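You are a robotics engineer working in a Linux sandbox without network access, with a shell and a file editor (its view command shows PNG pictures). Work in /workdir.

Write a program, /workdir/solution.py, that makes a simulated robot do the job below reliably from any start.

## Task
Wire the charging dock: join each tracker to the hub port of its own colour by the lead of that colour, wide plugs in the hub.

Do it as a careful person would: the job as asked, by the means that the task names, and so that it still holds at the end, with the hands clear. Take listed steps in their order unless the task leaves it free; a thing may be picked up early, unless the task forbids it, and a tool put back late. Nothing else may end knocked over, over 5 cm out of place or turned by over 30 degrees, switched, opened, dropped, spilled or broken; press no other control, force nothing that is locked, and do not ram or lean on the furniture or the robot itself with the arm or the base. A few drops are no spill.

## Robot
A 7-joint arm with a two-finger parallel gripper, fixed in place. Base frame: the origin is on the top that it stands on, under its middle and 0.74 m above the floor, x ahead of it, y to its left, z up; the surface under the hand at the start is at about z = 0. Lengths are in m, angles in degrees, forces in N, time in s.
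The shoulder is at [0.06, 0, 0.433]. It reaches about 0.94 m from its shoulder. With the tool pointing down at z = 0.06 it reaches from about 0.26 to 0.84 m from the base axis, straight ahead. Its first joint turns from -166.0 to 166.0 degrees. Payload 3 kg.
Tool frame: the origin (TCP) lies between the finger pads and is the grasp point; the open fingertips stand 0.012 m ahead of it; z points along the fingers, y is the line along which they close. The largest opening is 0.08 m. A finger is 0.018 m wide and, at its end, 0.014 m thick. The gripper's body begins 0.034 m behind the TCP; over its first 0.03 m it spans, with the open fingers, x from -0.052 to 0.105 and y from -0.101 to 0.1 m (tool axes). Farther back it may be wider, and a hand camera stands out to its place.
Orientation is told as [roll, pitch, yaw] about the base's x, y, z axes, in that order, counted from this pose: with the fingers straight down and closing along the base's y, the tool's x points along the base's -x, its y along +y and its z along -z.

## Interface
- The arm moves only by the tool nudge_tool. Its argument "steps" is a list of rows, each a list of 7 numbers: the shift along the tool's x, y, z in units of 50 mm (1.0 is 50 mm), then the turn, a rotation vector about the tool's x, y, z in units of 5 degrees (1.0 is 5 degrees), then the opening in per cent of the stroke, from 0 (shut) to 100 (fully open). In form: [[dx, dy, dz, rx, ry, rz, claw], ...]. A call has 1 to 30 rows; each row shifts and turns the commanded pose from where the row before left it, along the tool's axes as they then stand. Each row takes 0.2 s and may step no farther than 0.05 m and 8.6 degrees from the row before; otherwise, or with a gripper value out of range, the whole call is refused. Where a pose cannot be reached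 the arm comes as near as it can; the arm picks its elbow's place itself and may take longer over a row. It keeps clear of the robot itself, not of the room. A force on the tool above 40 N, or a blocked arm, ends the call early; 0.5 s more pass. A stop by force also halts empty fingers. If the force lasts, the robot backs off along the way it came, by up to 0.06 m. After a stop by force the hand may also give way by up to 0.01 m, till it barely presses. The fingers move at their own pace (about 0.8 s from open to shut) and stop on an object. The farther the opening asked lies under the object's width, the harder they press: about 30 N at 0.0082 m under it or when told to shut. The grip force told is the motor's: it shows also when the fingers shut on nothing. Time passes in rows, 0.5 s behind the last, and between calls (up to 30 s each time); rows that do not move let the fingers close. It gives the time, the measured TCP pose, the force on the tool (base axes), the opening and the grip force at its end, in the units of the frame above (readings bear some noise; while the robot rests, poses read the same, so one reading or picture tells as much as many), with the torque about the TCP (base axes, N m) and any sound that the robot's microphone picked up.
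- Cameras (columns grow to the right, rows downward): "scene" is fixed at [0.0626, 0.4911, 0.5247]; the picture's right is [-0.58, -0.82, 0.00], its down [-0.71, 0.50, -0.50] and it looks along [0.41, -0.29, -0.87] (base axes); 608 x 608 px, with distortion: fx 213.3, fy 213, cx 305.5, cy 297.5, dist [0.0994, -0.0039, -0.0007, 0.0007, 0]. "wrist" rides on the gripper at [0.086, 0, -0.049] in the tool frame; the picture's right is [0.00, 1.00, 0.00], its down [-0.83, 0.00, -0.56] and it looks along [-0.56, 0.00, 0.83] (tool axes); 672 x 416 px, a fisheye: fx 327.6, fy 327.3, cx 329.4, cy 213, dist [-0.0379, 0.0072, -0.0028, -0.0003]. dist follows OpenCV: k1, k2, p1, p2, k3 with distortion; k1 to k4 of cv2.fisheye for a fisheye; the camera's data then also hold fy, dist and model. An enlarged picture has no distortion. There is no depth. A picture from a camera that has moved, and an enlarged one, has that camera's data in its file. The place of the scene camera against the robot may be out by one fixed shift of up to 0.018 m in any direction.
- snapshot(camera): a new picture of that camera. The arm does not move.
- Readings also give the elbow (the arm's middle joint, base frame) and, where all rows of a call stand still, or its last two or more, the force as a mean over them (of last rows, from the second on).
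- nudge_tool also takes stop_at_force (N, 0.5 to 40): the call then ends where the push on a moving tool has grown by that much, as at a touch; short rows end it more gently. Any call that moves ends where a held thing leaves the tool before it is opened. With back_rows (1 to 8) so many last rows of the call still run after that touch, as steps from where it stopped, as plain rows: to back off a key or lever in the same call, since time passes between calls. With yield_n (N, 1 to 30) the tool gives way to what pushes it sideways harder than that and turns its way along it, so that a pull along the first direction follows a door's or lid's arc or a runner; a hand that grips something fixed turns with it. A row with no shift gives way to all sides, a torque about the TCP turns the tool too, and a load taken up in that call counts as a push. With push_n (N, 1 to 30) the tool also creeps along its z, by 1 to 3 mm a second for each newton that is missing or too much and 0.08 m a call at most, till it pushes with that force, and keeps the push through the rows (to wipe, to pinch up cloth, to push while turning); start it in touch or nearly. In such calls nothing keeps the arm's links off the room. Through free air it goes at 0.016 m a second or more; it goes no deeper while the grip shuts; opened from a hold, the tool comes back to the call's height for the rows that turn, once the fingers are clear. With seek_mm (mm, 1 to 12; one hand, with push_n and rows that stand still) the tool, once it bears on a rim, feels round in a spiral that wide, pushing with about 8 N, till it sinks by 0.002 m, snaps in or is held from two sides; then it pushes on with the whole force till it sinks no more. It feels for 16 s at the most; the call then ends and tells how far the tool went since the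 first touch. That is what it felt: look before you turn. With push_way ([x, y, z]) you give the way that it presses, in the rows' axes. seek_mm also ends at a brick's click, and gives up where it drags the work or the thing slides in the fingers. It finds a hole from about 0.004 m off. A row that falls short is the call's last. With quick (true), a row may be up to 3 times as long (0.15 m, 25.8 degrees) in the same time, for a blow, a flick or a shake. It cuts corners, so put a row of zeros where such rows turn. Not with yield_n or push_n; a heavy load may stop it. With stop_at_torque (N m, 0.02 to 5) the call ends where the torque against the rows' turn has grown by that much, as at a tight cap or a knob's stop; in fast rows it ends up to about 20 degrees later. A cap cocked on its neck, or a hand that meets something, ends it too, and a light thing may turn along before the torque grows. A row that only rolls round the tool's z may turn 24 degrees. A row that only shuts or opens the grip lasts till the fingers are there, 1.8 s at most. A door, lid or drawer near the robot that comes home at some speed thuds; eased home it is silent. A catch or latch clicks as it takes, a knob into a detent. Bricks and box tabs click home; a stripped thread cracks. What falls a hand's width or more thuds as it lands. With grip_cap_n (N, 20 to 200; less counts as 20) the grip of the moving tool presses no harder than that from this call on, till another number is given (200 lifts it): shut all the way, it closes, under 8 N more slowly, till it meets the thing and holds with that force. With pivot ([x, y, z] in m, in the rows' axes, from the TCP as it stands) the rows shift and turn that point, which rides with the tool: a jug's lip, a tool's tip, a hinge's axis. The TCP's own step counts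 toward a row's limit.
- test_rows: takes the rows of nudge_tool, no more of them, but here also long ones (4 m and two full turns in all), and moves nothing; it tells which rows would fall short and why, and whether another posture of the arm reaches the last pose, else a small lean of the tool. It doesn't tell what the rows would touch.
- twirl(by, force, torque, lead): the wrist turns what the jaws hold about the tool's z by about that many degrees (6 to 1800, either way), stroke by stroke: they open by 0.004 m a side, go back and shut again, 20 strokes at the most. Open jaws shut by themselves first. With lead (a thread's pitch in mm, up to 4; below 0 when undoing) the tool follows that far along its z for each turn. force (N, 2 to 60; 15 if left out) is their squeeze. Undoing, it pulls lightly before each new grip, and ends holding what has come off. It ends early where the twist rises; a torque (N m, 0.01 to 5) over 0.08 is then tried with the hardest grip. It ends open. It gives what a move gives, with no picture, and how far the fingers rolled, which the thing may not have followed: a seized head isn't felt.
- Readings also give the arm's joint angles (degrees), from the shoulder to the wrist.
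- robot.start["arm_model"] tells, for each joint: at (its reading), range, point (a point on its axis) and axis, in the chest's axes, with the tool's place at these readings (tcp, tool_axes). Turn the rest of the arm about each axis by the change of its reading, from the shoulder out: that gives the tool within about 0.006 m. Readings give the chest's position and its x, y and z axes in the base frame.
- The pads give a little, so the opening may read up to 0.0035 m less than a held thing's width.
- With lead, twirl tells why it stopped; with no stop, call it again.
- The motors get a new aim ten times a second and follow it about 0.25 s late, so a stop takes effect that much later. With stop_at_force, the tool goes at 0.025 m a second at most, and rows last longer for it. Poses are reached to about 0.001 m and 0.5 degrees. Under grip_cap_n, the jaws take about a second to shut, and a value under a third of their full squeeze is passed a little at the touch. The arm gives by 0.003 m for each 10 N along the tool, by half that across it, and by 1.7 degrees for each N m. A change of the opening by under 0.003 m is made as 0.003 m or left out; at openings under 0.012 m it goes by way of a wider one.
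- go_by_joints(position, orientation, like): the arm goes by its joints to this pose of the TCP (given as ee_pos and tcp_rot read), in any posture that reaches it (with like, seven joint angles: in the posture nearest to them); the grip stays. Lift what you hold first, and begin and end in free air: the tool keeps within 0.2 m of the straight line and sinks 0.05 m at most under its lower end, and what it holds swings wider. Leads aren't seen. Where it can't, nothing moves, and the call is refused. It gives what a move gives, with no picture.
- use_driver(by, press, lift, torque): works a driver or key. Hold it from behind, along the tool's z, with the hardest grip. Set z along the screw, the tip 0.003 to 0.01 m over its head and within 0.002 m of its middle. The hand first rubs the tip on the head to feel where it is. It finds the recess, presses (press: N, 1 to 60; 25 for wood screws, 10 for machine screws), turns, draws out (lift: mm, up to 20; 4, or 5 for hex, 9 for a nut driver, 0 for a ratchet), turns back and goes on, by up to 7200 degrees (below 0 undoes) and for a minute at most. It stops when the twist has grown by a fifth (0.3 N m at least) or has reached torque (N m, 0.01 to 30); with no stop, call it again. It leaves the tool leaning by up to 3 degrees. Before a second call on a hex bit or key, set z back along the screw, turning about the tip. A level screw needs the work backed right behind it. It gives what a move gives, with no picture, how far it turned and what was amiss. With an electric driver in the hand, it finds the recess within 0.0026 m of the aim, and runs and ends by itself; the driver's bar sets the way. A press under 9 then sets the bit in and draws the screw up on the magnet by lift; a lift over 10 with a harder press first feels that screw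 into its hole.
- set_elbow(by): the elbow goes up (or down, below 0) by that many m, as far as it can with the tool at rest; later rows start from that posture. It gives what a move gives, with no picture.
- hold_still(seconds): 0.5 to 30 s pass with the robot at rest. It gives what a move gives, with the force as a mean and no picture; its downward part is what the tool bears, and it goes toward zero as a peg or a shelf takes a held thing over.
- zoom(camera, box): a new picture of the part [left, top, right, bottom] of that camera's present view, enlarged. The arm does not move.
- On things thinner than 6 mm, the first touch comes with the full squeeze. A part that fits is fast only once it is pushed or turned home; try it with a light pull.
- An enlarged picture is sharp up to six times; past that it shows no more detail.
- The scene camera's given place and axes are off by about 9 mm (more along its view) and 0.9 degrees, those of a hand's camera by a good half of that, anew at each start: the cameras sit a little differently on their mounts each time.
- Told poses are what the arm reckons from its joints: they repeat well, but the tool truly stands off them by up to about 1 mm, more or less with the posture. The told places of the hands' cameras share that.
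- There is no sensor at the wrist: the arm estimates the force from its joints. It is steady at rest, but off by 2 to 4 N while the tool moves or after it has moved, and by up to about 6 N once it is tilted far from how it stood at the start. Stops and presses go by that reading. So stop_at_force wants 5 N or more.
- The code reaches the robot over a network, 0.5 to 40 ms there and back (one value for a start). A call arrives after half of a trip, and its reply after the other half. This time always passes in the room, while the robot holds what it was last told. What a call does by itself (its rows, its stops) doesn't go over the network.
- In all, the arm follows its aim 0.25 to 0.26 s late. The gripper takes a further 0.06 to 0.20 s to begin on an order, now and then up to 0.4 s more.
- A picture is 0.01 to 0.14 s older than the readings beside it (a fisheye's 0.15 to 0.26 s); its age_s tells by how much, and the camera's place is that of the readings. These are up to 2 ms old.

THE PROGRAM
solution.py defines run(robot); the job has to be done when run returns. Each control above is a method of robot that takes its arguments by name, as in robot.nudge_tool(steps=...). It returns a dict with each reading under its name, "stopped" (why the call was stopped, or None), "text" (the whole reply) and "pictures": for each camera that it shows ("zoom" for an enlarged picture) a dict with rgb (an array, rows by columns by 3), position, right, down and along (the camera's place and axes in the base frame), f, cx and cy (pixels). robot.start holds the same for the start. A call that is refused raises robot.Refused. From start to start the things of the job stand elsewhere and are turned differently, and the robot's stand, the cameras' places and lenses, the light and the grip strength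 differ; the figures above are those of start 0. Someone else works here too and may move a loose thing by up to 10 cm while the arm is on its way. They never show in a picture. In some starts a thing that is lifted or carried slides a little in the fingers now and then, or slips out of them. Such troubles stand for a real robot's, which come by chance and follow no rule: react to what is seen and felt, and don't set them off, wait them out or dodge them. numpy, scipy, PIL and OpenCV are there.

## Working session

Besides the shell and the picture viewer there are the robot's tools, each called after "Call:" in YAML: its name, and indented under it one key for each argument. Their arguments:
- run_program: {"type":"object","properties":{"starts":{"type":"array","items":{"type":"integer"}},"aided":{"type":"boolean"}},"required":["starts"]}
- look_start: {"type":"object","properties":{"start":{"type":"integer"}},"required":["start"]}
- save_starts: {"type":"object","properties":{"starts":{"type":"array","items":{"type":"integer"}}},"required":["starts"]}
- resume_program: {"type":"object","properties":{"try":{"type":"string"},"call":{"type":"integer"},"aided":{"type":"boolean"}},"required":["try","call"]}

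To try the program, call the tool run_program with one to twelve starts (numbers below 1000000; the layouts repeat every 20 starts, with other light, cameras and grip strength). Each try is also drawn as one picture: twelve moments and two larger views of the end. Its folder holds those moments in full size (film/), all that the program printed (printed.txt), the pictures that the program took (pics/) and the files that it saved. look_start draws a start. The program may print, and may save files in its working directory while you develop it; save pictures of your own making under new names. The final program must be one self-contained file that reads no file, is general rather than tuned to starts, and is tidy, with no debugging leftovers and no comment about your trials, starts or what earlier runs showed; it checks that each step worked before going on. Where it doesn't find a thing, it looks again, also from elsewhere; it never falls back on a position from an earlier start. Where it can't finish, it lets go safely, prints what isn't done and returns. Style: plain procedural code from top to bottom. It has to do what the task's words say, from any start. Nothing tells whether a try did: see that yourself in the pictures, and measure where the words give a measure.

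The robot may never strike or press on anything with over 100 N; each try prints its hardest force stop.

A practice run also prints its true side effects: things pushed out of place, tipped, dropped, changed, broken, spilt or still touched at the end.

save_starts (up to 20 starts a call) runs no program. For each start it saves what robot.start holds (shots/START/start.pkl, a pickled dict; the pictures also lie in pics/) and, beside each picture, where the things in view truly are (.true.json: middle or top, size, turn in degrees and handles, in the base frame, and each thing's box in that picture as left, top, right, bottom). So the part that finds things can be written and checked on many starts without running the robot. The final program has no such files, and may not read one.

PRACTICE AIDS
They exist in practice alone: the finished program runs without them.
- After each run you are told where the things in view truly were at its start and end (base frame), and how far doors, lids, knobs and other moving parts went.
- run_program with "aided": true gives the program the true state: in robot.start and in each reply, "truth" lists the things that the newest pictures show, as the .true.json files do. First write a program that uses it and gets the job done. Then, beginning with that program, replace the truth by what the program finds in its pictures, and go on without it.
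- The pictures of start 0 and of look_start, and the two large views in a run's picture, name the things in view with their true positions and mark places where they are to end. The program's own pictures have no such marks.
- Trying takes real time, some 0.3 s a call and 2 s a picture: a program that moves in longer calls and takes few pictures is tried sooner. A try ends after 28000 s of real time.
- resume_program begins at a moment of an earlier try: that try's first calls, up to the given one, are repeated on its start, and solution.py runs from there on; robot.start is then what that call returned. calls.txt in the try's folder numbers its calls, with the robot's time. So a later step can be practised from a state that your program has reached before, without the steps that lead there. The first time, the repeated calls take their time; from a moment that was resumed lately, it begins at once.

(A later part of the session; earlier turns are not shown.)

```bash
cd /workdir && sed -n 620,1230p solution.py
```

```text
    ridge = np.zeros_like(small)
    for angle in np.arange(10) * np.pi / 10:
        along, across = x * np.cos(angle) + y * np.sin(angle), y * np.cos(angle) - x * np.sin(angle)
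        strips = [np.exp(-(along / 0.003) ** 2 - ((across - offset) / 0.0006) ** 2) for offset in (0, -0.0034, 0.0034)]
        middle, left, right = (cv2.filter2D(small + sign * taken, -1, strip / strip.sum()) for strip, sign in zip(strips, (-1, 1, 1)))
        ridge = np.maximum(ridge, middle - np.maximum(left, right))
    return np.minimum(cv2.resize(ridge, light.shape[::-1]) / 0.675, 1)


def hide(view, image, corners):
    """Blank the part of a picture that a convex body with these corners covers."""
    pixels = np.clip(project(view, np.asarray(corners)), -8000, 8000).astype(np.int32)
    cv2.fillConvexPoly(image, cv2.convexHull(pixels), 0)


def box_corners(xs, ys, zs):
    return np.array(list(itertools.product(xs, ys, zs)), float)


def bench_evidence(view):
    """The evidence of a picture from above. Its layer clear is 0 where the dock or the hand hides the bench.

    Under cords it has a layer for each colour that leaves out the bench's pale patches, and with them the white plugs."""
    evidence = lead_evidence(view, view["centre"][2])
    clear = np.ones_like(evidence["light"])
    hide(view, clear, box_corners((-0.30, 0.30), (-0.2, 0.0005), (0, HUB_TOP)))
    hide(view, clear, box_corners((-0.05, 0.011), (-0.11, 0.11), (-0.03, 0.013)) @ view["tool_axes"].T + view["tool"])
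    cords = {name: evidence[name] * clear for name in HUES}
    cords["white"] = clear * white_cords(evidence["light"], np.max([evidence[name] for name in HUES], 0), view["focal"] / view["centre"][2])
    return dict(evidence, clear=clear, cords=cords)


def cord_behind(view, layer, poses):
    """For each pose of a plug, how well the layer shows a cord right behind its collar, up to 1."""
    probes = np.array([[(COLLAR_END - back, aside, 0) for aside in np.arange(-4, 5) * 0.001] for back in (0.006, 0.010, 0.014)])
    return sample(layer, project(view, probes @ plug_frames(poses)[:, None] + poses[:, None, None, :3])).max(2).mean(1)


def find_plugs(view, evidence, colour, seated):
    """The loose plugs that the evidence of one colour shows; seated holds the places of this colour's seated plugs.

    A pale patch of the bench may pass for a white plug, and a white plug's bright tip for its collar, but neither has a cord."""
    loose = evidence[colour] * evidence["clear"]
    for x in seated:
        hide(view, loose, box_corners((x - 0.009, x + 0.009), (0, 0.038), (0.030, 0.038)))
    scale = view["focal"] / view["centre"][2]
    solid = (cv2.GaussianBlur(loose, (0, 0), 0.0006 * scale) > 0.5).astype(np.uint8)
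    depth = cv2.distanceTransform(solid, cv2.DIST_L2, 3) / scale
    turns, shifts = (g.ravel() for g in np.meshgrid(np.radians(np.arange(0, 360, 10)), np.arange(-3, 4) * 0.003))
    thinner = 0.0004 + 1.2 / scale if colour == "white" else -0.0004
    found = []
    for _ in range(30 if colour == "white" else 5):
        row, column = np.unravel_index(depth.argmax(), depth.shape)
        if depth[row, column] < 0.0034:
            break
        cv2.circle(depth, (int(column), int(row)), int(0.016 * scale), 0, -1)
        point = on_level(view, [column, row], 0.007)
        poses = np.c_[point[:2] + shifts[:, None] * np.c_[np.cos(turns), np.sin(turns)], 0 * turns + LYING_Z, turns]
        soft = softened(view, loose, point, 0.001)
        corded = 0.25 * cord_behind(view, evidence["cords"][colour], poses) if colour == "white" else 0
        fits = {}
        for shape, (width, thickness) in BODY.items():
            outline = plug_outline(round(width - thinner, 4), thickness)
            scores = plug_scores(*soft, outline, poses, 0.002)
            best = np.argmax(scores + corded)
            fits[shape] = (0.0, None)
            if scores[best] > 0.4:
                fits[shape] = fit_plug(view, loose, outline, poses[best], (0.0015, 0.0015, 0.08))
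        shape = max(fits, key=lambda name: fits[name][0])
        score, pose = fits[shape]
        if score > 0.4 and (colour != "white" or score > 0.68 or follow_cord(view, evidence, colour, pose, lying, 0.03)[2].sum() > 3):
            found.append({"colour": colour, "score": score, "pose": pose, "on edge": shape == "on edge",
                          "wideness": -0.05 if shape == "on edge" else fits["wide"][0] - fits["narrow"][0]})
    return found


def hanging(places):
    """The places, each at the height at which a cord from a seated plug would pass it."""
    return np.concatenate([places[..., :2], np.interp(places[..., 1:2], (0.045, 0.09, 0.16), (PORT_Z, 0.025, 0.005))], -1)


def lying(places):
    return np.concatenate([places[..., :2], np.full_like(places[..., :1], 0.004)], -1)


def cord_layer(view, evidence, colour, without):
    """The evidence of one colour's cord, blanked along these places."""
    layer = evidence["cords"][colour].copy()
    for place in without:
        hide(view, layer, place + box_corners((-0.0035, 0.0035), (-0.0035, 0.0035), (0,)))
    return layer


def follow_cord(view, evidence, colour, pose, level, length, without=(), gap=0.04):
    """Trace the cord of a plug at this pose, up to a longer gap than that: its places, its directions, and where it is seen."""
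    soft = cv2.GaussianBlur(cord_layer(view, evidence, colour, without), (0, 0), 0.001 * view["focal"] / view["centre"][2])
    rear = pose[:3] + COLLAR_END * heading(pose[3])
    start = on_level(view, project(view, rear), level(rear)[2])
    bends = np.linspace(-0.24, 0.24, 7)
    paths, scores = np.array([[[start[0], start[1], pose[3] + np.pi, 1.0]]]), np.zeros(1)
    for _ in range(int(length / CORD_STEP)):
        angles = (paths[:, -1, 2:3] + bends).ravel()
        places = np.repeat(paths[:, -1, :2], len(bends), 0) + CORD_STEP * np.c_[np.cos(angles), np.sin(angles)]
        pixels = project(view, level(places))
        in_view = in_picture(view, pixels) & (sample(evidence["clear"], pixels) > 0.5)
        seen = sample(soft, pixels) * in_view
        totals = (scores[:, None] - 3 * bends ** 2).ravel() + np.where(in_view, np.minimum(1.5 * seen, 0.8), 0.4 * (places[:, 1] > 0.01))
        order = np.argsort(-totals)
        unlike = np.unique(np.round(np.c_[places / 0.0015, angles / 0.08])[order], axis=0, return_index=True)[1]
        kept = order[np.sort(unlike)[:400]]
        paths, scores = np.concatenate([paths[kept // len(bends)], np.c_[places, angles, seen][kept, None]], 1), totals[kept]
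    shown = np.flatnonzero(paths[0, :, 3] > 0.45)
    path = paths[0, :shown[np.argmax(np.diff(shown, append=np.inf) > gap / CORD_STEP)] + 1]
    return level(path[:, :2]), path[:, 2], path[:, 3] > 0.45


# ---------------------------------------------------------------- seeing the plug in the hand

def hull_marks(corners, radius):
    """Marks along the edges of a convex body that is rounded off by radius.

    A row holds the mark's place, the normals of the two faces that meet there, the edge's direction, and the radius."""
    hull, marks = ConvexHull(corners), []
    for face, corner in itertools.product(range(len(hull.simplices)), range(3)):
        other = hull.neighbors[face, corner]
        normals = hull.equations[[face, other], :3]
        a, b = corners[np.delete(hull.simplices[face], corner)]
        count = round(np.linalg.norm(b - a) / 0.0022) * (other > face and normals[0] @ normals[1] < 0.999)
        marks += [np.r_[a + (b - a) * (index + 0.5) / count, normals.ravel(), unit(b - a), radius] for index in range(count)]
    return marks


@functools.lru_cache(maxsize=None)
def plug_marks(kind):
    """The marks on a plug's body and on its metal tip, without those that the tip hides."""
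    sides, front, radius = np.array([-0.5, 0.5]), 0.0134, 0.0014
    (width, thickness), (tip_width, tip_thickness) = BODY[kind], METAL[kind]
    body = box_corners((SHOULDER + radius, front - radius), sides * (width - 2 * radius), sides * (thickness - 2 * radius))
    metal = np.vstack([box_corners((front, TIP[kind] - 0.0022), sides * tip_width, sides * tip_thickness),
                       box_corners((TIP[kind],), sides * (tip_width - tip_thickness / 4), sides * tip_thickness / 2)])
    shown = [mark for mark in hull_marks(body, radius) if mark[0] < front - 1.1 * radius or abs(mark[1]) > tip_width / 2]
    return np.array(shown + hull_marks(metal, 0))


def sharp_edges(view):
    """For each of some directions, a picture that is near 1 on sharp edges that run that way. Soft shadows don't count.

    Gives the view at half its size, and the stack of pictures with the edges spread more and less widely."""
    image = cv2.resize(np.sqrt(view["rgb"].astype(np.float32) + 20), None, fx=0.5, fy=0.5, interpolation=cv2.INTER_AREA)
    y, x = np.mgrid[-12:13, -12:13]
    layers = []
    for angle in np.arange(EDGE_DIRECTIONS) * np.pi / EDGE_DIRECTIONS:
        along, across = x * np.cos(angle) + y * np.sin(angle), y * np.cos(angle) - x * np.sin(angle)
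        step, beside = across * np.exp(-(along / 6) ** 2 - (across / 1.4) ** 2), np.exp(-(along / 2) ** 2 - (np.abs(across) - 3.5) ** 2)
        edge = np.linalg.norm(cv2.filter2D(image, -1, 2 * step / np.abs(step).sum()), axis=-1)
        edge = np.maximum(edge - 1.3 * cv2.filter2D(edge, -1, beside / beside.sum()), 0)
        layers.append(edge / (edge + 0.15))
    stack = np.vstack(layers)
    spread = [cv2.GaussianBlur(cv2.dilate(stack, cv2.getStructuringElement(cv2.MORPH_ELLIPSE, (2 * size + 1,) * 2)), (0, 0), 0.7 * size)
              for size in (4, 2, 1)]
    return dict(view, focal=view["focal"] / 2, cx=view["cx"] / 2 - 0.25, cy=view["cy"] / 2 - 0.25), spread + [stack]


def held_scores(view, stack, marks, poses):
    """How well the outline of a plug at each pose lies on the edges of the picture, up to 1."""
    frames = plug_frames(poses)
    eyes = np.einsum("nij,nj->ni", frames, view["centre"] - poses[:, :3])
    places, left, right, directions, radii = np.split(marks, (3, 6, 9, 12), 1)
    facing_left, facing_right = (eyes @ normals.T - (places * normals).sum(1) for normals in (left, right))
    pose, mark = np.nonzero(facing_left * facing_right < 0)
    outward = unit(np.abs(facing_right[pose, mark, None]) * left[mark] + np.abs(facing_left[pose, mark, None]) * right[mark])
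    dashes = np.stack([places[mark] + radii[mark] * outward + end * directions[mark] for end in (-0.001, 0.001)], 1)
    pixels = project(view, dashes @ frames[pose] + poses[pose, None, :3])
    dx, dy = (pixels[:, 1] - pixels[:, 0]).T
    layer, size = np.round(np.arctan2(dy, dx) * EDGE_DIRECTIONS / np.pi) % EDGE_DIRECTIONS, stack.shape[1]
    found = sample(stack, np.clip(pixels.mean(1), 0, size - 1) + np.outer(layer, (0, size)))
    return np.bincount(pose, np.hypot(dx, dy) * found, len(poses)) / (np.bincount(pose, np.hypot(dx, dy), len(poses)) + 60)


def fit_held(view, stacks, kind, expected, play, count):
    """The best pose of a held plug, refined from that many unlike guesses: (score, pose). The rows of play are its likely errors."""
    marks = plug_marks(kind)

    def ranked(stage, guesses):
        return guesses[np.argsort(0.002 * (guesses ** 2).sum(1) - held_scores(view, stacks[stage], marks, expected + guesses @ play))]

    firsts = []
    for guess in ranked(0, 1.3 * np.random.default_rng(0).normal(size=(1500 * count, len(play))))[:200]:
        if all(np.linalg.norm(guess - other) > 1.2 for other in firsts):
            firsts.append(guess)
    stages = np.repeat(range(len(stacks)), 3)
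    ends = [narrow_down(ranked, first, 0.1 * np.eye(len(play)), stages, 30 * len(play)) for first in firsts[:count]]
    pose = expected + ranked(-1, np.array(ends))[0] @ play
    return float(held_scores(view, stacks[-1], marks, pose[None])[0]), pose


# ---------------------------------------------------------------- keeping track of the bench

def missing(bench, colour):
    return [kind for kind in TIP if (colour, kind) not in bench["seated"]]


def seats(bench, colour):
    return [bench["ports"][colour, kind] for kind in TIP if (colour, kind) in bench["seated"]]


def port_of(plug):
    return plug["colour"], plug["kind"]


def mate_of(port):
    return port[0], "wide" if port[1] == "narrow" else "narrow"


def lost_ports(bench):
    return [port for port in bench["ports"] if port not in bench["seated"] and port not in map(port_of, bench["plugs"])]


@functools.lru_cache(maxsize=None)
def map_points():
    columns, rows = np.meshgrid(np.arange(MAP_SHAPE[1]), np.arange(MAP_SHAPE[0]))
    return np.stack([MAP_CORNER[0] + columns * MAP_CELL, MAP_CORNER[1] + rows * MAP_CELL, 0 * rows + 0.003], -1)


def plainly_seen(view, evidence, point, margin):
    """Whether a place on the bench lies in the picture with that much room round it, and not behind the hand."""
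    pixels = project(view, point + margin * box_corners((-1, 1), (0, 1), (0,)))
    ahead = project(view, point + margin * WAY)
    return in_picture(view, np.vstack([pixels, ahead])).all() and sample(evidence["clear"], pixels).min() > 0.5


def update_plugs(bench, view, evidence, colour):
    """Merge what a picture shows of a colour's loose plugs with what was known of them."""
    kinds = missing(bench, colour)
    fresh = [plug for plug in find_plugs(view, evidence, colour, seats(bench, colour))
             if plainly_seen(view, evidence, plug["pose"][:3], 0.012) and abs(plug["pose"][0]) < 0.40 and plug["pose"][1] < 0.29]
    older = [plug for plug in bench["plugs"] if plug["colour"] == colour and not plainly_seen(view, evidence, plug["pose"][:3], 0.02)]
    for plug in older:
        plug["score"] = min(plug["score"], 0.7)
    kept = []
    for plug in sorted(fresh + older, key=lambda p: -p["score"]):
        if len(kept) < len(kinds) and all(np.linalg.norm(plug["pose"][:2] - other["pose"][:2]) > 0.011 for other in kept):
            kept.append(plug)
    kept.sort(key=lambda p: -p["wideness"])
    if len(kept) == 1 and kept[0]["wideness"] < 0:
        kinds = kinds[-1:]
    for plug, kind in zip(kept, kinds):
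        plug["kind"] = kind
    bench["plugs"] = [plug for plug in bench["plugs"] if plug["colour"] != colour] + kept


def burnt_share(view):
    return (view["rgb"].min(2) > 245).mean()


def look_down(arm, bench, x, y, height, size):
    """Take a picture from straight above a place, again where it is burnt out, and enter the leads and plugs in it: (view, evidence)."""
    camera_to(arm, np.array([x, y, height]), WAY, np.clip(np.degrees(np.arctan2(y + 0.01, height)), 22, 32))
    view = look(arm, size, (330, 170))
    for _ in range(2):
        if burnt_share(view) > 0.08:
            view = min(view, look(arm, size, (330, 170)), key=burnt_share)
    evidence = bench_evidence(view)
    pixels = project(view, map_points())
    seen = in_picture(view, pixels) & (sample(evidence["clear"], pixels) > 0.9)
    for colour in COLOURS:
        bench["map"][colour][seen] = sample(evidence["cords"][colour], pixels[seen]) > 0.55
        if missing(bench, colour):
< truncated lines 269-386 >
...g a plug at this place."""
    a, b = bench["ports"][colour, "wide"], bench["ports"][colour, "narrow"]
    share = np.linspace(0, 1, 60)
    bow = np.c_[a + (b - a) * np.interp(share, (0, 0.14, 0.4, 0.6, 0.86, 1), (0, 0.02, 0.35, 0.65, 0.98, 1)),
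                np.interp(share, (0, 0.4, 0.5, 0.6, 1), (0, 0.14, 0.155, 0.14, 0))]
    x, y = place[:2]
    beneath = np.exp(-(min(abs(x - a), abs(x - b)) / 0.035) ** 2) * np.interp(y, (0.05, 0.09), (1.5, 0))
    return np.exp(-(np.linalg.norm(bow - (x, y), axis=1).min() / 0.02) ** 2) + beneath


def in_bight(bench, colour, place):
    """Whether a place lies between the two strands of a lead whose ends are both loose."""
    corners = [(plug["pose"][:3] - back * heading(plug["pose"][3]))[:2]
               for plug in bench["plugs"] if plug["colour"] == colour for back in (0, CORD_LENGTH / 2)]
    return len(corners) == 4 and cv2.pointPolygonTest(cv2.convexHull(np.float32(corners)), tuple(map(float, place[:2])), False) > 0


def overlap(bench, plug, colour):
    """1 where the lead of that colour lies over this plug's cord close behind it, -1 where it passes beneath, else 0.

    The upper cord shows in a gap of the lower one."""
    middle = (plug["pose"][:2] - 0.04 * heading(plug["pose"][3])[:2] - MAP_CORNER) / MAP_CELL
    own, other = (cv2.getRectSubPix(bench["map"][name], (141, 141), middle.round().tolist()) for name in (plug["colour"], colour))
    own_gaps, other_gaps = (cv2.morphologyEx(part, cv2.MORPH_BLACKHAT, cv2.getStructuringElement(cv2.MORPH_ELLIPSE, (25, 25)))
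                            for part in (own, other))
    cells = (other * own_gaps - own * other_gaps)[25:-25, 25:-25].sum()
    return np.sign(cells) * (abs(cells) > 5)


def first_end_price(bench, plug):
    """The trouble of beginning a lead with this plug: its mate should not come to lie under the port, nor far across it.

    A narrow mate near the dock is easily rolled onto its edge by a cord that is led across it."""
    price = 3 * (plug["on edge"] and bench["tries"][port_of(plug)] > 0)
    for mate in bench["plugs"]:
        if port_of(mate) == mate_of(port_of(plug)):
            port, side = bench["ports"][port_of(plug)], np.sign(mate["pose"][0] - plug["pose"][0])
            gap, span = side * (mate["pose"][0] - port), side * (bench["ports"][port_of(mate)] - port)
            price += 2 * np.exp(-(gap / 0.045) ** 2) + (gap < 0) * (1.5 * (span > 0) - 6 * gap) + np.interp(gap, (-0.16, -0.11), (5, 0))
            price += (mate["kind"] == "narrow" and gap < -0.03) * np.interp(mate["pose"][1], (0.08, 0.12), (3, 0))
    near = np.linalg.norm(map_points()[::2, ::2] - plug["pose"][:3], axis=-1) < 0.018
    return price + sum(layer[::2, ::2][near].sum() for name, layer in bench["map"].items() if name != plug["colour"]) / 40


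def held_back(bench, plug):
    """Whether a narrow plug waits for its wide mate, which is under way. Were it plugged in first, their cord would keep its twist."""
    mate = mate_of(port_of(plug))
    return plug["kind"] == "narrow" and mate not in bench["seated"] and 0 < bench["tries"][mate] < bench["patience"][mate]


def next_plug(bench):
    """Lead by lead from the hub outward, since finished leads crowd the bench before the hub.

    A plug that was just moved comes first. One that gives trouble waits, and so does a lead that another one lies on."""
    left = [plug for plug in bench["plugs"] if bench["tries"][port_of(plug)] < MOST_TRIES and not held_back(bench, plug)]
    pinned = {lower for upper, lower in bench["overlaps"] if not seats(bench, upper)}

    def rank(plug):
        colour, tries = plug["colour"], bench["tries"][port_of(plug)]
        return (port_of(plug) != bench["moved"], tries // 5 + (tries > 0 and plug["score"] < 0.5),
                -len(seats(bench, colour)), colour in pinned, abs(bench["middles"][colour]), first_end_price(bench, plug))

    return min(left, key=rank, default=None)


def in_the_way(bench, plug):
    """A plug to lay aside before this one is plugged in: one that its lead would snare, or one that lies under its port."""
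    colour, port = plug["colour"], bench["ports"][port_of(plug)]
    others = [other for other in bench["plugs"] if bench["tries"][port_of(other)] < 2]
    snared = [other for other in others
              if other["colour"] != colour and in_bight(bench, colour, other["pose"]) and overlap(bench, other, colour) < 0]
    beneath = [other for other in others if port_of(other) != port_of(plug) and abs(other["pose"][0] - port) < 0.042
               and other["pose"][1] < (0.085 if other["colour"] == colour else 0.05 * ("wide" in (plug["kind"], other["kind"])))]
    return next(iter(snared + beneath), None)


# ---------------------------------------------------------------- choosing a grip

def hand_points(tip, axes, opening):
    """With the fingertips' middle at tip: the lowest corners of the hand, its camera and its fingers, with a little to spare."""
    body = [(x * side, y, z) for x, z in ((0.007, -0.033), (0.021, -0.033), (0.0255, -0.047), (0.03, -0.06))
            for side in (-1, 1) for y in np.linspace(-0.104, 0.104, 27)]
    camera = [(x, y, z) for x, z in ((0.07, -0.056), (0.099, -0.038), (0.108, -0.055)) for y in (-0.024, 0, 0.024)]
    fingers = [(x, side * (opening / 2 + y), z) for x in (-0.01, 0, 0.01) for side in (-1, 1)
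               for y, z in ((0, FINGERTIP), (0.007, FINGERTIP), (0.0155, FINGERTIP), (0.021, -0.012))]
    return np.array(body + camera + fingers) @ axes.T + tcp_of(tip, axes)


def hand_clear(arm, bench, tip, axes, opening):
    """Whether the fingertips can come straight down to this place past the dock, the seated plugs and the robot's plate."""
    points = hand_points(tip, axes, opening)
    x, y, z = points.T
    hit = (np.abs(x) < 0.305) & (((y < 0.001) & (z < HUB_TOP + 0.001)) | ((y < 0.007) & (z < 0.008)))
    for port in bench["seated"]:
        half = np.where(y < SEATED_Y - SHOULDER, BODY[port[1]][0] / 2, 0.004)
        hit |= (np.abs(x - bench["ports"][port]) < half + 0.0005) & (y < 0.038) & (z < PORT_Z + 0.006)
    return not (hit | (points @ arm["frame"].T + arm["origin"] < PLATE_CORNER).all(1)).any()


def beyond_the_dock(tip, axes):
    """How far the hand reaches out low past the ends of the dock, where other things stand."""
    x, _, z = hand_points(tip, axes, 0.02).T
    return max(0.0, np.abs(x[z < 0.12]).max(initial=0) - 0.38)


def has_room(arm, bench, tip, axes, opening):
    return hand_clear(arm, bench, tip, axes, opening) and not beyond_the_dock(tip, axes)


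def clutter_round(view, evidence, bench, plug, far_end, cord):
    """What lies and hangs round a plug and its cord: places on the bench with their weights, and places in the air.

    Far_end holds the places of its own lead's other end, where that is plugged in."""
    colour, frame = plug["colour"], plug_frames(plug["pose"])
    places = np.stack(np.meshgrid(plug["pose"][0] + np.arange(-80, 81) * 0.002, np.arange(135) * 0.002), -1)
    half = BODY[plug["kind"]][0] / 2 + 0.002
    weights, in_air = np.zeros(places.shape[:2]), np.zeros(places.shape[:2], bool)
    for name in COLOURS:
        layer = cord_layer(view, evidence, name, cord if name == colour else ())
        if name in (colour, "white"):
            rear = SHOULDER - 0.002 if name == colour else 0.011
            hide(view, layer, box_corners((rear, 0.025), (-half, half), (-0.004, 0.004)) @ frame + plug["pose"][:3])
        if name == colour:
            hide(view, layer, box_corners((-0.026, SHOULDER), (-0.0055, 0.0055), (-0.002, 0.002)) @ frame + plug["pose"][:3])
        low, high = (in_picture(view, pixels) & (sample(layer, pixels) > 0.55)
                     for pixels in (project(view, lying(places)), project(view, hanging(places))))
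        tied = len(seats(bench, name))
        if tied:
            in_air |= high & (places[..., 1] < 0.11)
            low &= (places[..., 1] > 0.075) | (tied == 1 and name != colour)
        weights = np.maximum(weights, low * (TIED if tied else LOOSE))
    for other in bench["plugs"]:
        if port_of(other) != port_of(plug):
            along, across = np.moveaxis((places - other["pose"][:2]) @ plug_frames(other["pose"])[:2, :2].T, -1, 0)
            weights[(np.abs(along - 0.003) < 0.019) & (np.abs(across) < BODY[other["kind"]][0] / 2)] = THICK
    known = [np.c_[np.full(40, bench["ports"][port]), np.linspace(0.005, 0.05, 40)] for port in bench["seated"]]
    return places[weights > 0], weights[weights > 0], np.vstack([places[in_air]] + known + 4 * [far_end[:, :2]])


def grip_options(plug, cord, directions, seen):
    """Ways to take a plug: by its body or collar for the port, or anywhere on it or its cord to move it on the bench.

    With a run-in the fingers land that much nearer the tip and sweep back, pushing leads off the plug, which may slide along.
    A plug that stands on its edge is taken for the port by rolling it flat to one side."""
    middle, yaw = plug["pose"][:3], plug["pose"][3]
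    width = BODY["on edge" if plug["on edge"] else plug["kind"]][0]
    holds = [("body", min(toe, 0.005 if run_in else 1) - 0.009 * np.cos(np.radians(tilt)), tilt, turn, run_in, price)
             for tilt, toe, price in ((14, 0.008, 0), (7, 0.008, 0.1), (14, 0.003, 0.3), (25, 0.009, 0.05), (35, 0.009, 0.3))
             for turn in range(-30, 31, 10) for run_in in (0, 0.014, 0.024, 0.034)]
    holds += [("collar", COLLAR_HOLD - abs(turn) / 8000, 7, turn, run_in, 0.5 + abs(turn) / 40)
              for turn in (-8, 0, 8) for run_in in (-0.002, 0.012, 0.024, 0.036, 0.048)]
    if plug["on edge"]:
        holds = []
    holds += [("any", place, tilt, turn + reverse, 0, 3 + reverse / 180 + abs(place) * 15 + tilt / 100)
              for place in (-0.024, -0.012, 0, 0.01, 0.02) for tilt in (7, 30) for turn in range(-45, 46, 15) for reverse in (0, 180)]
    options = []
    for hold, place, tilt, turn, run_in, price in holds if plug["score"] else ():
        askew = np.radians(abs((turn + 90) % 180 - 90))
        foremost = place + run_in + 0.009 + width / 2 * np.sin(askew)
        opening = (width if foremost > SHOULDER - 0.002 else 0.006) / np.cos(askew) + 0.022 * np.tan(askew) + 0.0065
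        options.append({"hold": hold, "place": place, "tilt": tilt, "yaw": yaw + np.radians(turn), "opening": opening,
                        "tip": middle + heading(yaw) * place, "run-in": heading(yaw) * run_in, "cord": 0.0,
                        "price": price + 4 * askew ** 2 + (0.2 + 8 * run_in if run_in > 0 else 0)})
    for index, tilt, turn in itertools.product(range(4, len(cord) - 2), (7, 20), (0, -0.4, 0.4)):
        if seen[index - 1:index + 2].all() and cord[index][1] < 0.232:
            used, facing = index * CORD_STEP + plug.get("hidden cord", 0), directions[index] + np.pi + turn
            options.append({"hold": "cord", "tilt": tilt, "yaw": facing + np.pi * (used > STIFF_CORD and np.sin(facing) > 0),
                            "opening": 0.0125 + 0.015 * abs(turn), "tip": cord[index], "run-in": np.zeros(3), "cord": used,
                            "stretch": cord[index - 2:index + 3], "price": 3.3 + 0.06 * index + abs(turn) + tilt / 100})
    for side, (tilt, place) in itertools.product((-1, 1), ((2, -0.001), (9, 0), (16, 0.001))) if plug["on edge"] else ():
        gap, aside = BODY[plug["kind"]][0] + 0.0015, side * np.cross(UP, heading(yaw))
        options.append({"hold": "rolling", "place": place, "tilt": tilt, "roll": 16 * side, "yaw": yaw, "opening": gap,
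                        "tip": middle + place * heading(yaw) - (gap / 2 + 0.001) * aside, "run-in": np.zeros(3), "cord": 0.0,
                        "draw": 1.1 * gap * aside, "price": 0.4 + tilt / 20})
    return options


def finger_zones(places, grips, margin):
    """For each grip and place, where the fingers land: whether it is between them, under one, or swept by the run-in."""
    yaws, openings = (np.array([[grip[key]] for grip in grips]) for key in ("yaw", "opening"))
    tips, run_ins = (np.array([grip[key] for grip in grips]) for key in ("tip", "run-in"))
    dx, dy = np.moveaxis(places - (tips + run_ins)[:, None, :2], -1, 0)
    ahead = dx * np.cos(yaws) + dy * np.sin(yaws)
    out = np.abs(dy * np.cos(yaws) - dx * np.sin(yaws)) - openings / 2
    level_with = (ahead > -0.012) & (ahead < 0.009 + margin)
    swept = (out < 0.0155) & (ahead <= -0.012) & (ahead > -0.012 - np.linalg.norm(run_ins, axis=1, keepdims=True))
    return level_with & (out < margin), level_with & (out >= margin) & (out < 0.0155), swept


def by_price(grips, low, weights, in_air):
    """The grips in the order of their price, to which is added what their fingers would catch, tread on or sweep.

    Treading matters most in a grip on a cord, as fingers that stand on one cord close above the next."""
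    between, under, swept = finger_zones(low, grips, 0.001)
    treading = np.array([[0.13 if grip["hold"] == "cord" else 0.06] for grip in grips])
    prices = (between + under * np.where(weights == THICK, 1, treading / weights) + 0.05 * swept) @ weights
    between, under, swept = finger_zones(in_air, grips, 0.003)
    prices += TIED * between.sum(1) + (under + swept / 3) @ np.interp(in_air[:, 1], (0.07, 0.11), (0.18, 0.06))
    return sorted((dict(grip, price=grip["price"] + price) for grip, price in zip(grips, prices)), key=lambda grip: grip["price"])


def carry_axes(grip):
    """The tool's axes with the held plug level and pointing into the ports. The pads set a body square, but not a collar."""
    return tool_axes(WAY, grip["tilt"], grip["roll"] if grip["hold"] == "collar" else 0)


def seated_tip(bench, plug, grip):
    """Where the fingertips are with the plug home in its port."""
    return np.array([bench["ports"][port_of(plug)], SEATED_Y - grip["place"], PORT_Z - plug["pose"][2] + grip["tip"][2]])


def fitted_in(arm, bench, plug, option):
    """The option as a grip, with the least roll that lifts the hand's near end over the dock. None where there is no room."""
    if option["hold"] == "rolling":
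        grip = dict(option, axes=tool_axes(heading(option["yaw"]), option["tilt"], option["roll"]))
        room = all(has_room(arm, bench, tip, grip["axes"], grip["opening"]) and tip[1] < 0.225
                   for tip in (grip["tip"], grip["tip"] + grip["draw"]))
        seat = seated_tip(bench, plug, dict(grip, tip=plug["pose"][:3]))
        return grip if room and hand_clear(arm, bench, seat, carry_axes(grip), BODY[plug["kind"]][0]) else None
    side = -np.sign(np.cos(option["yaw"]))
    thin = option["hold"] in ("cord", "collar") or option["opening"] < 0.014 or option["place"] < SHOULDER
    for roll in (0, 3) if thin else (0, 4, 8, 11):
        height = 0.009 * np.sin(np.radians(option["tilt"])) + (option["opening"] / 2 + 0.014) * np.sin(np.radians(roll))
        if roll and height > (0.003 if thin else 0.0075):
            break
        grip = dict(option, tip=above(option["tip"], height), roll=side * roll,
```

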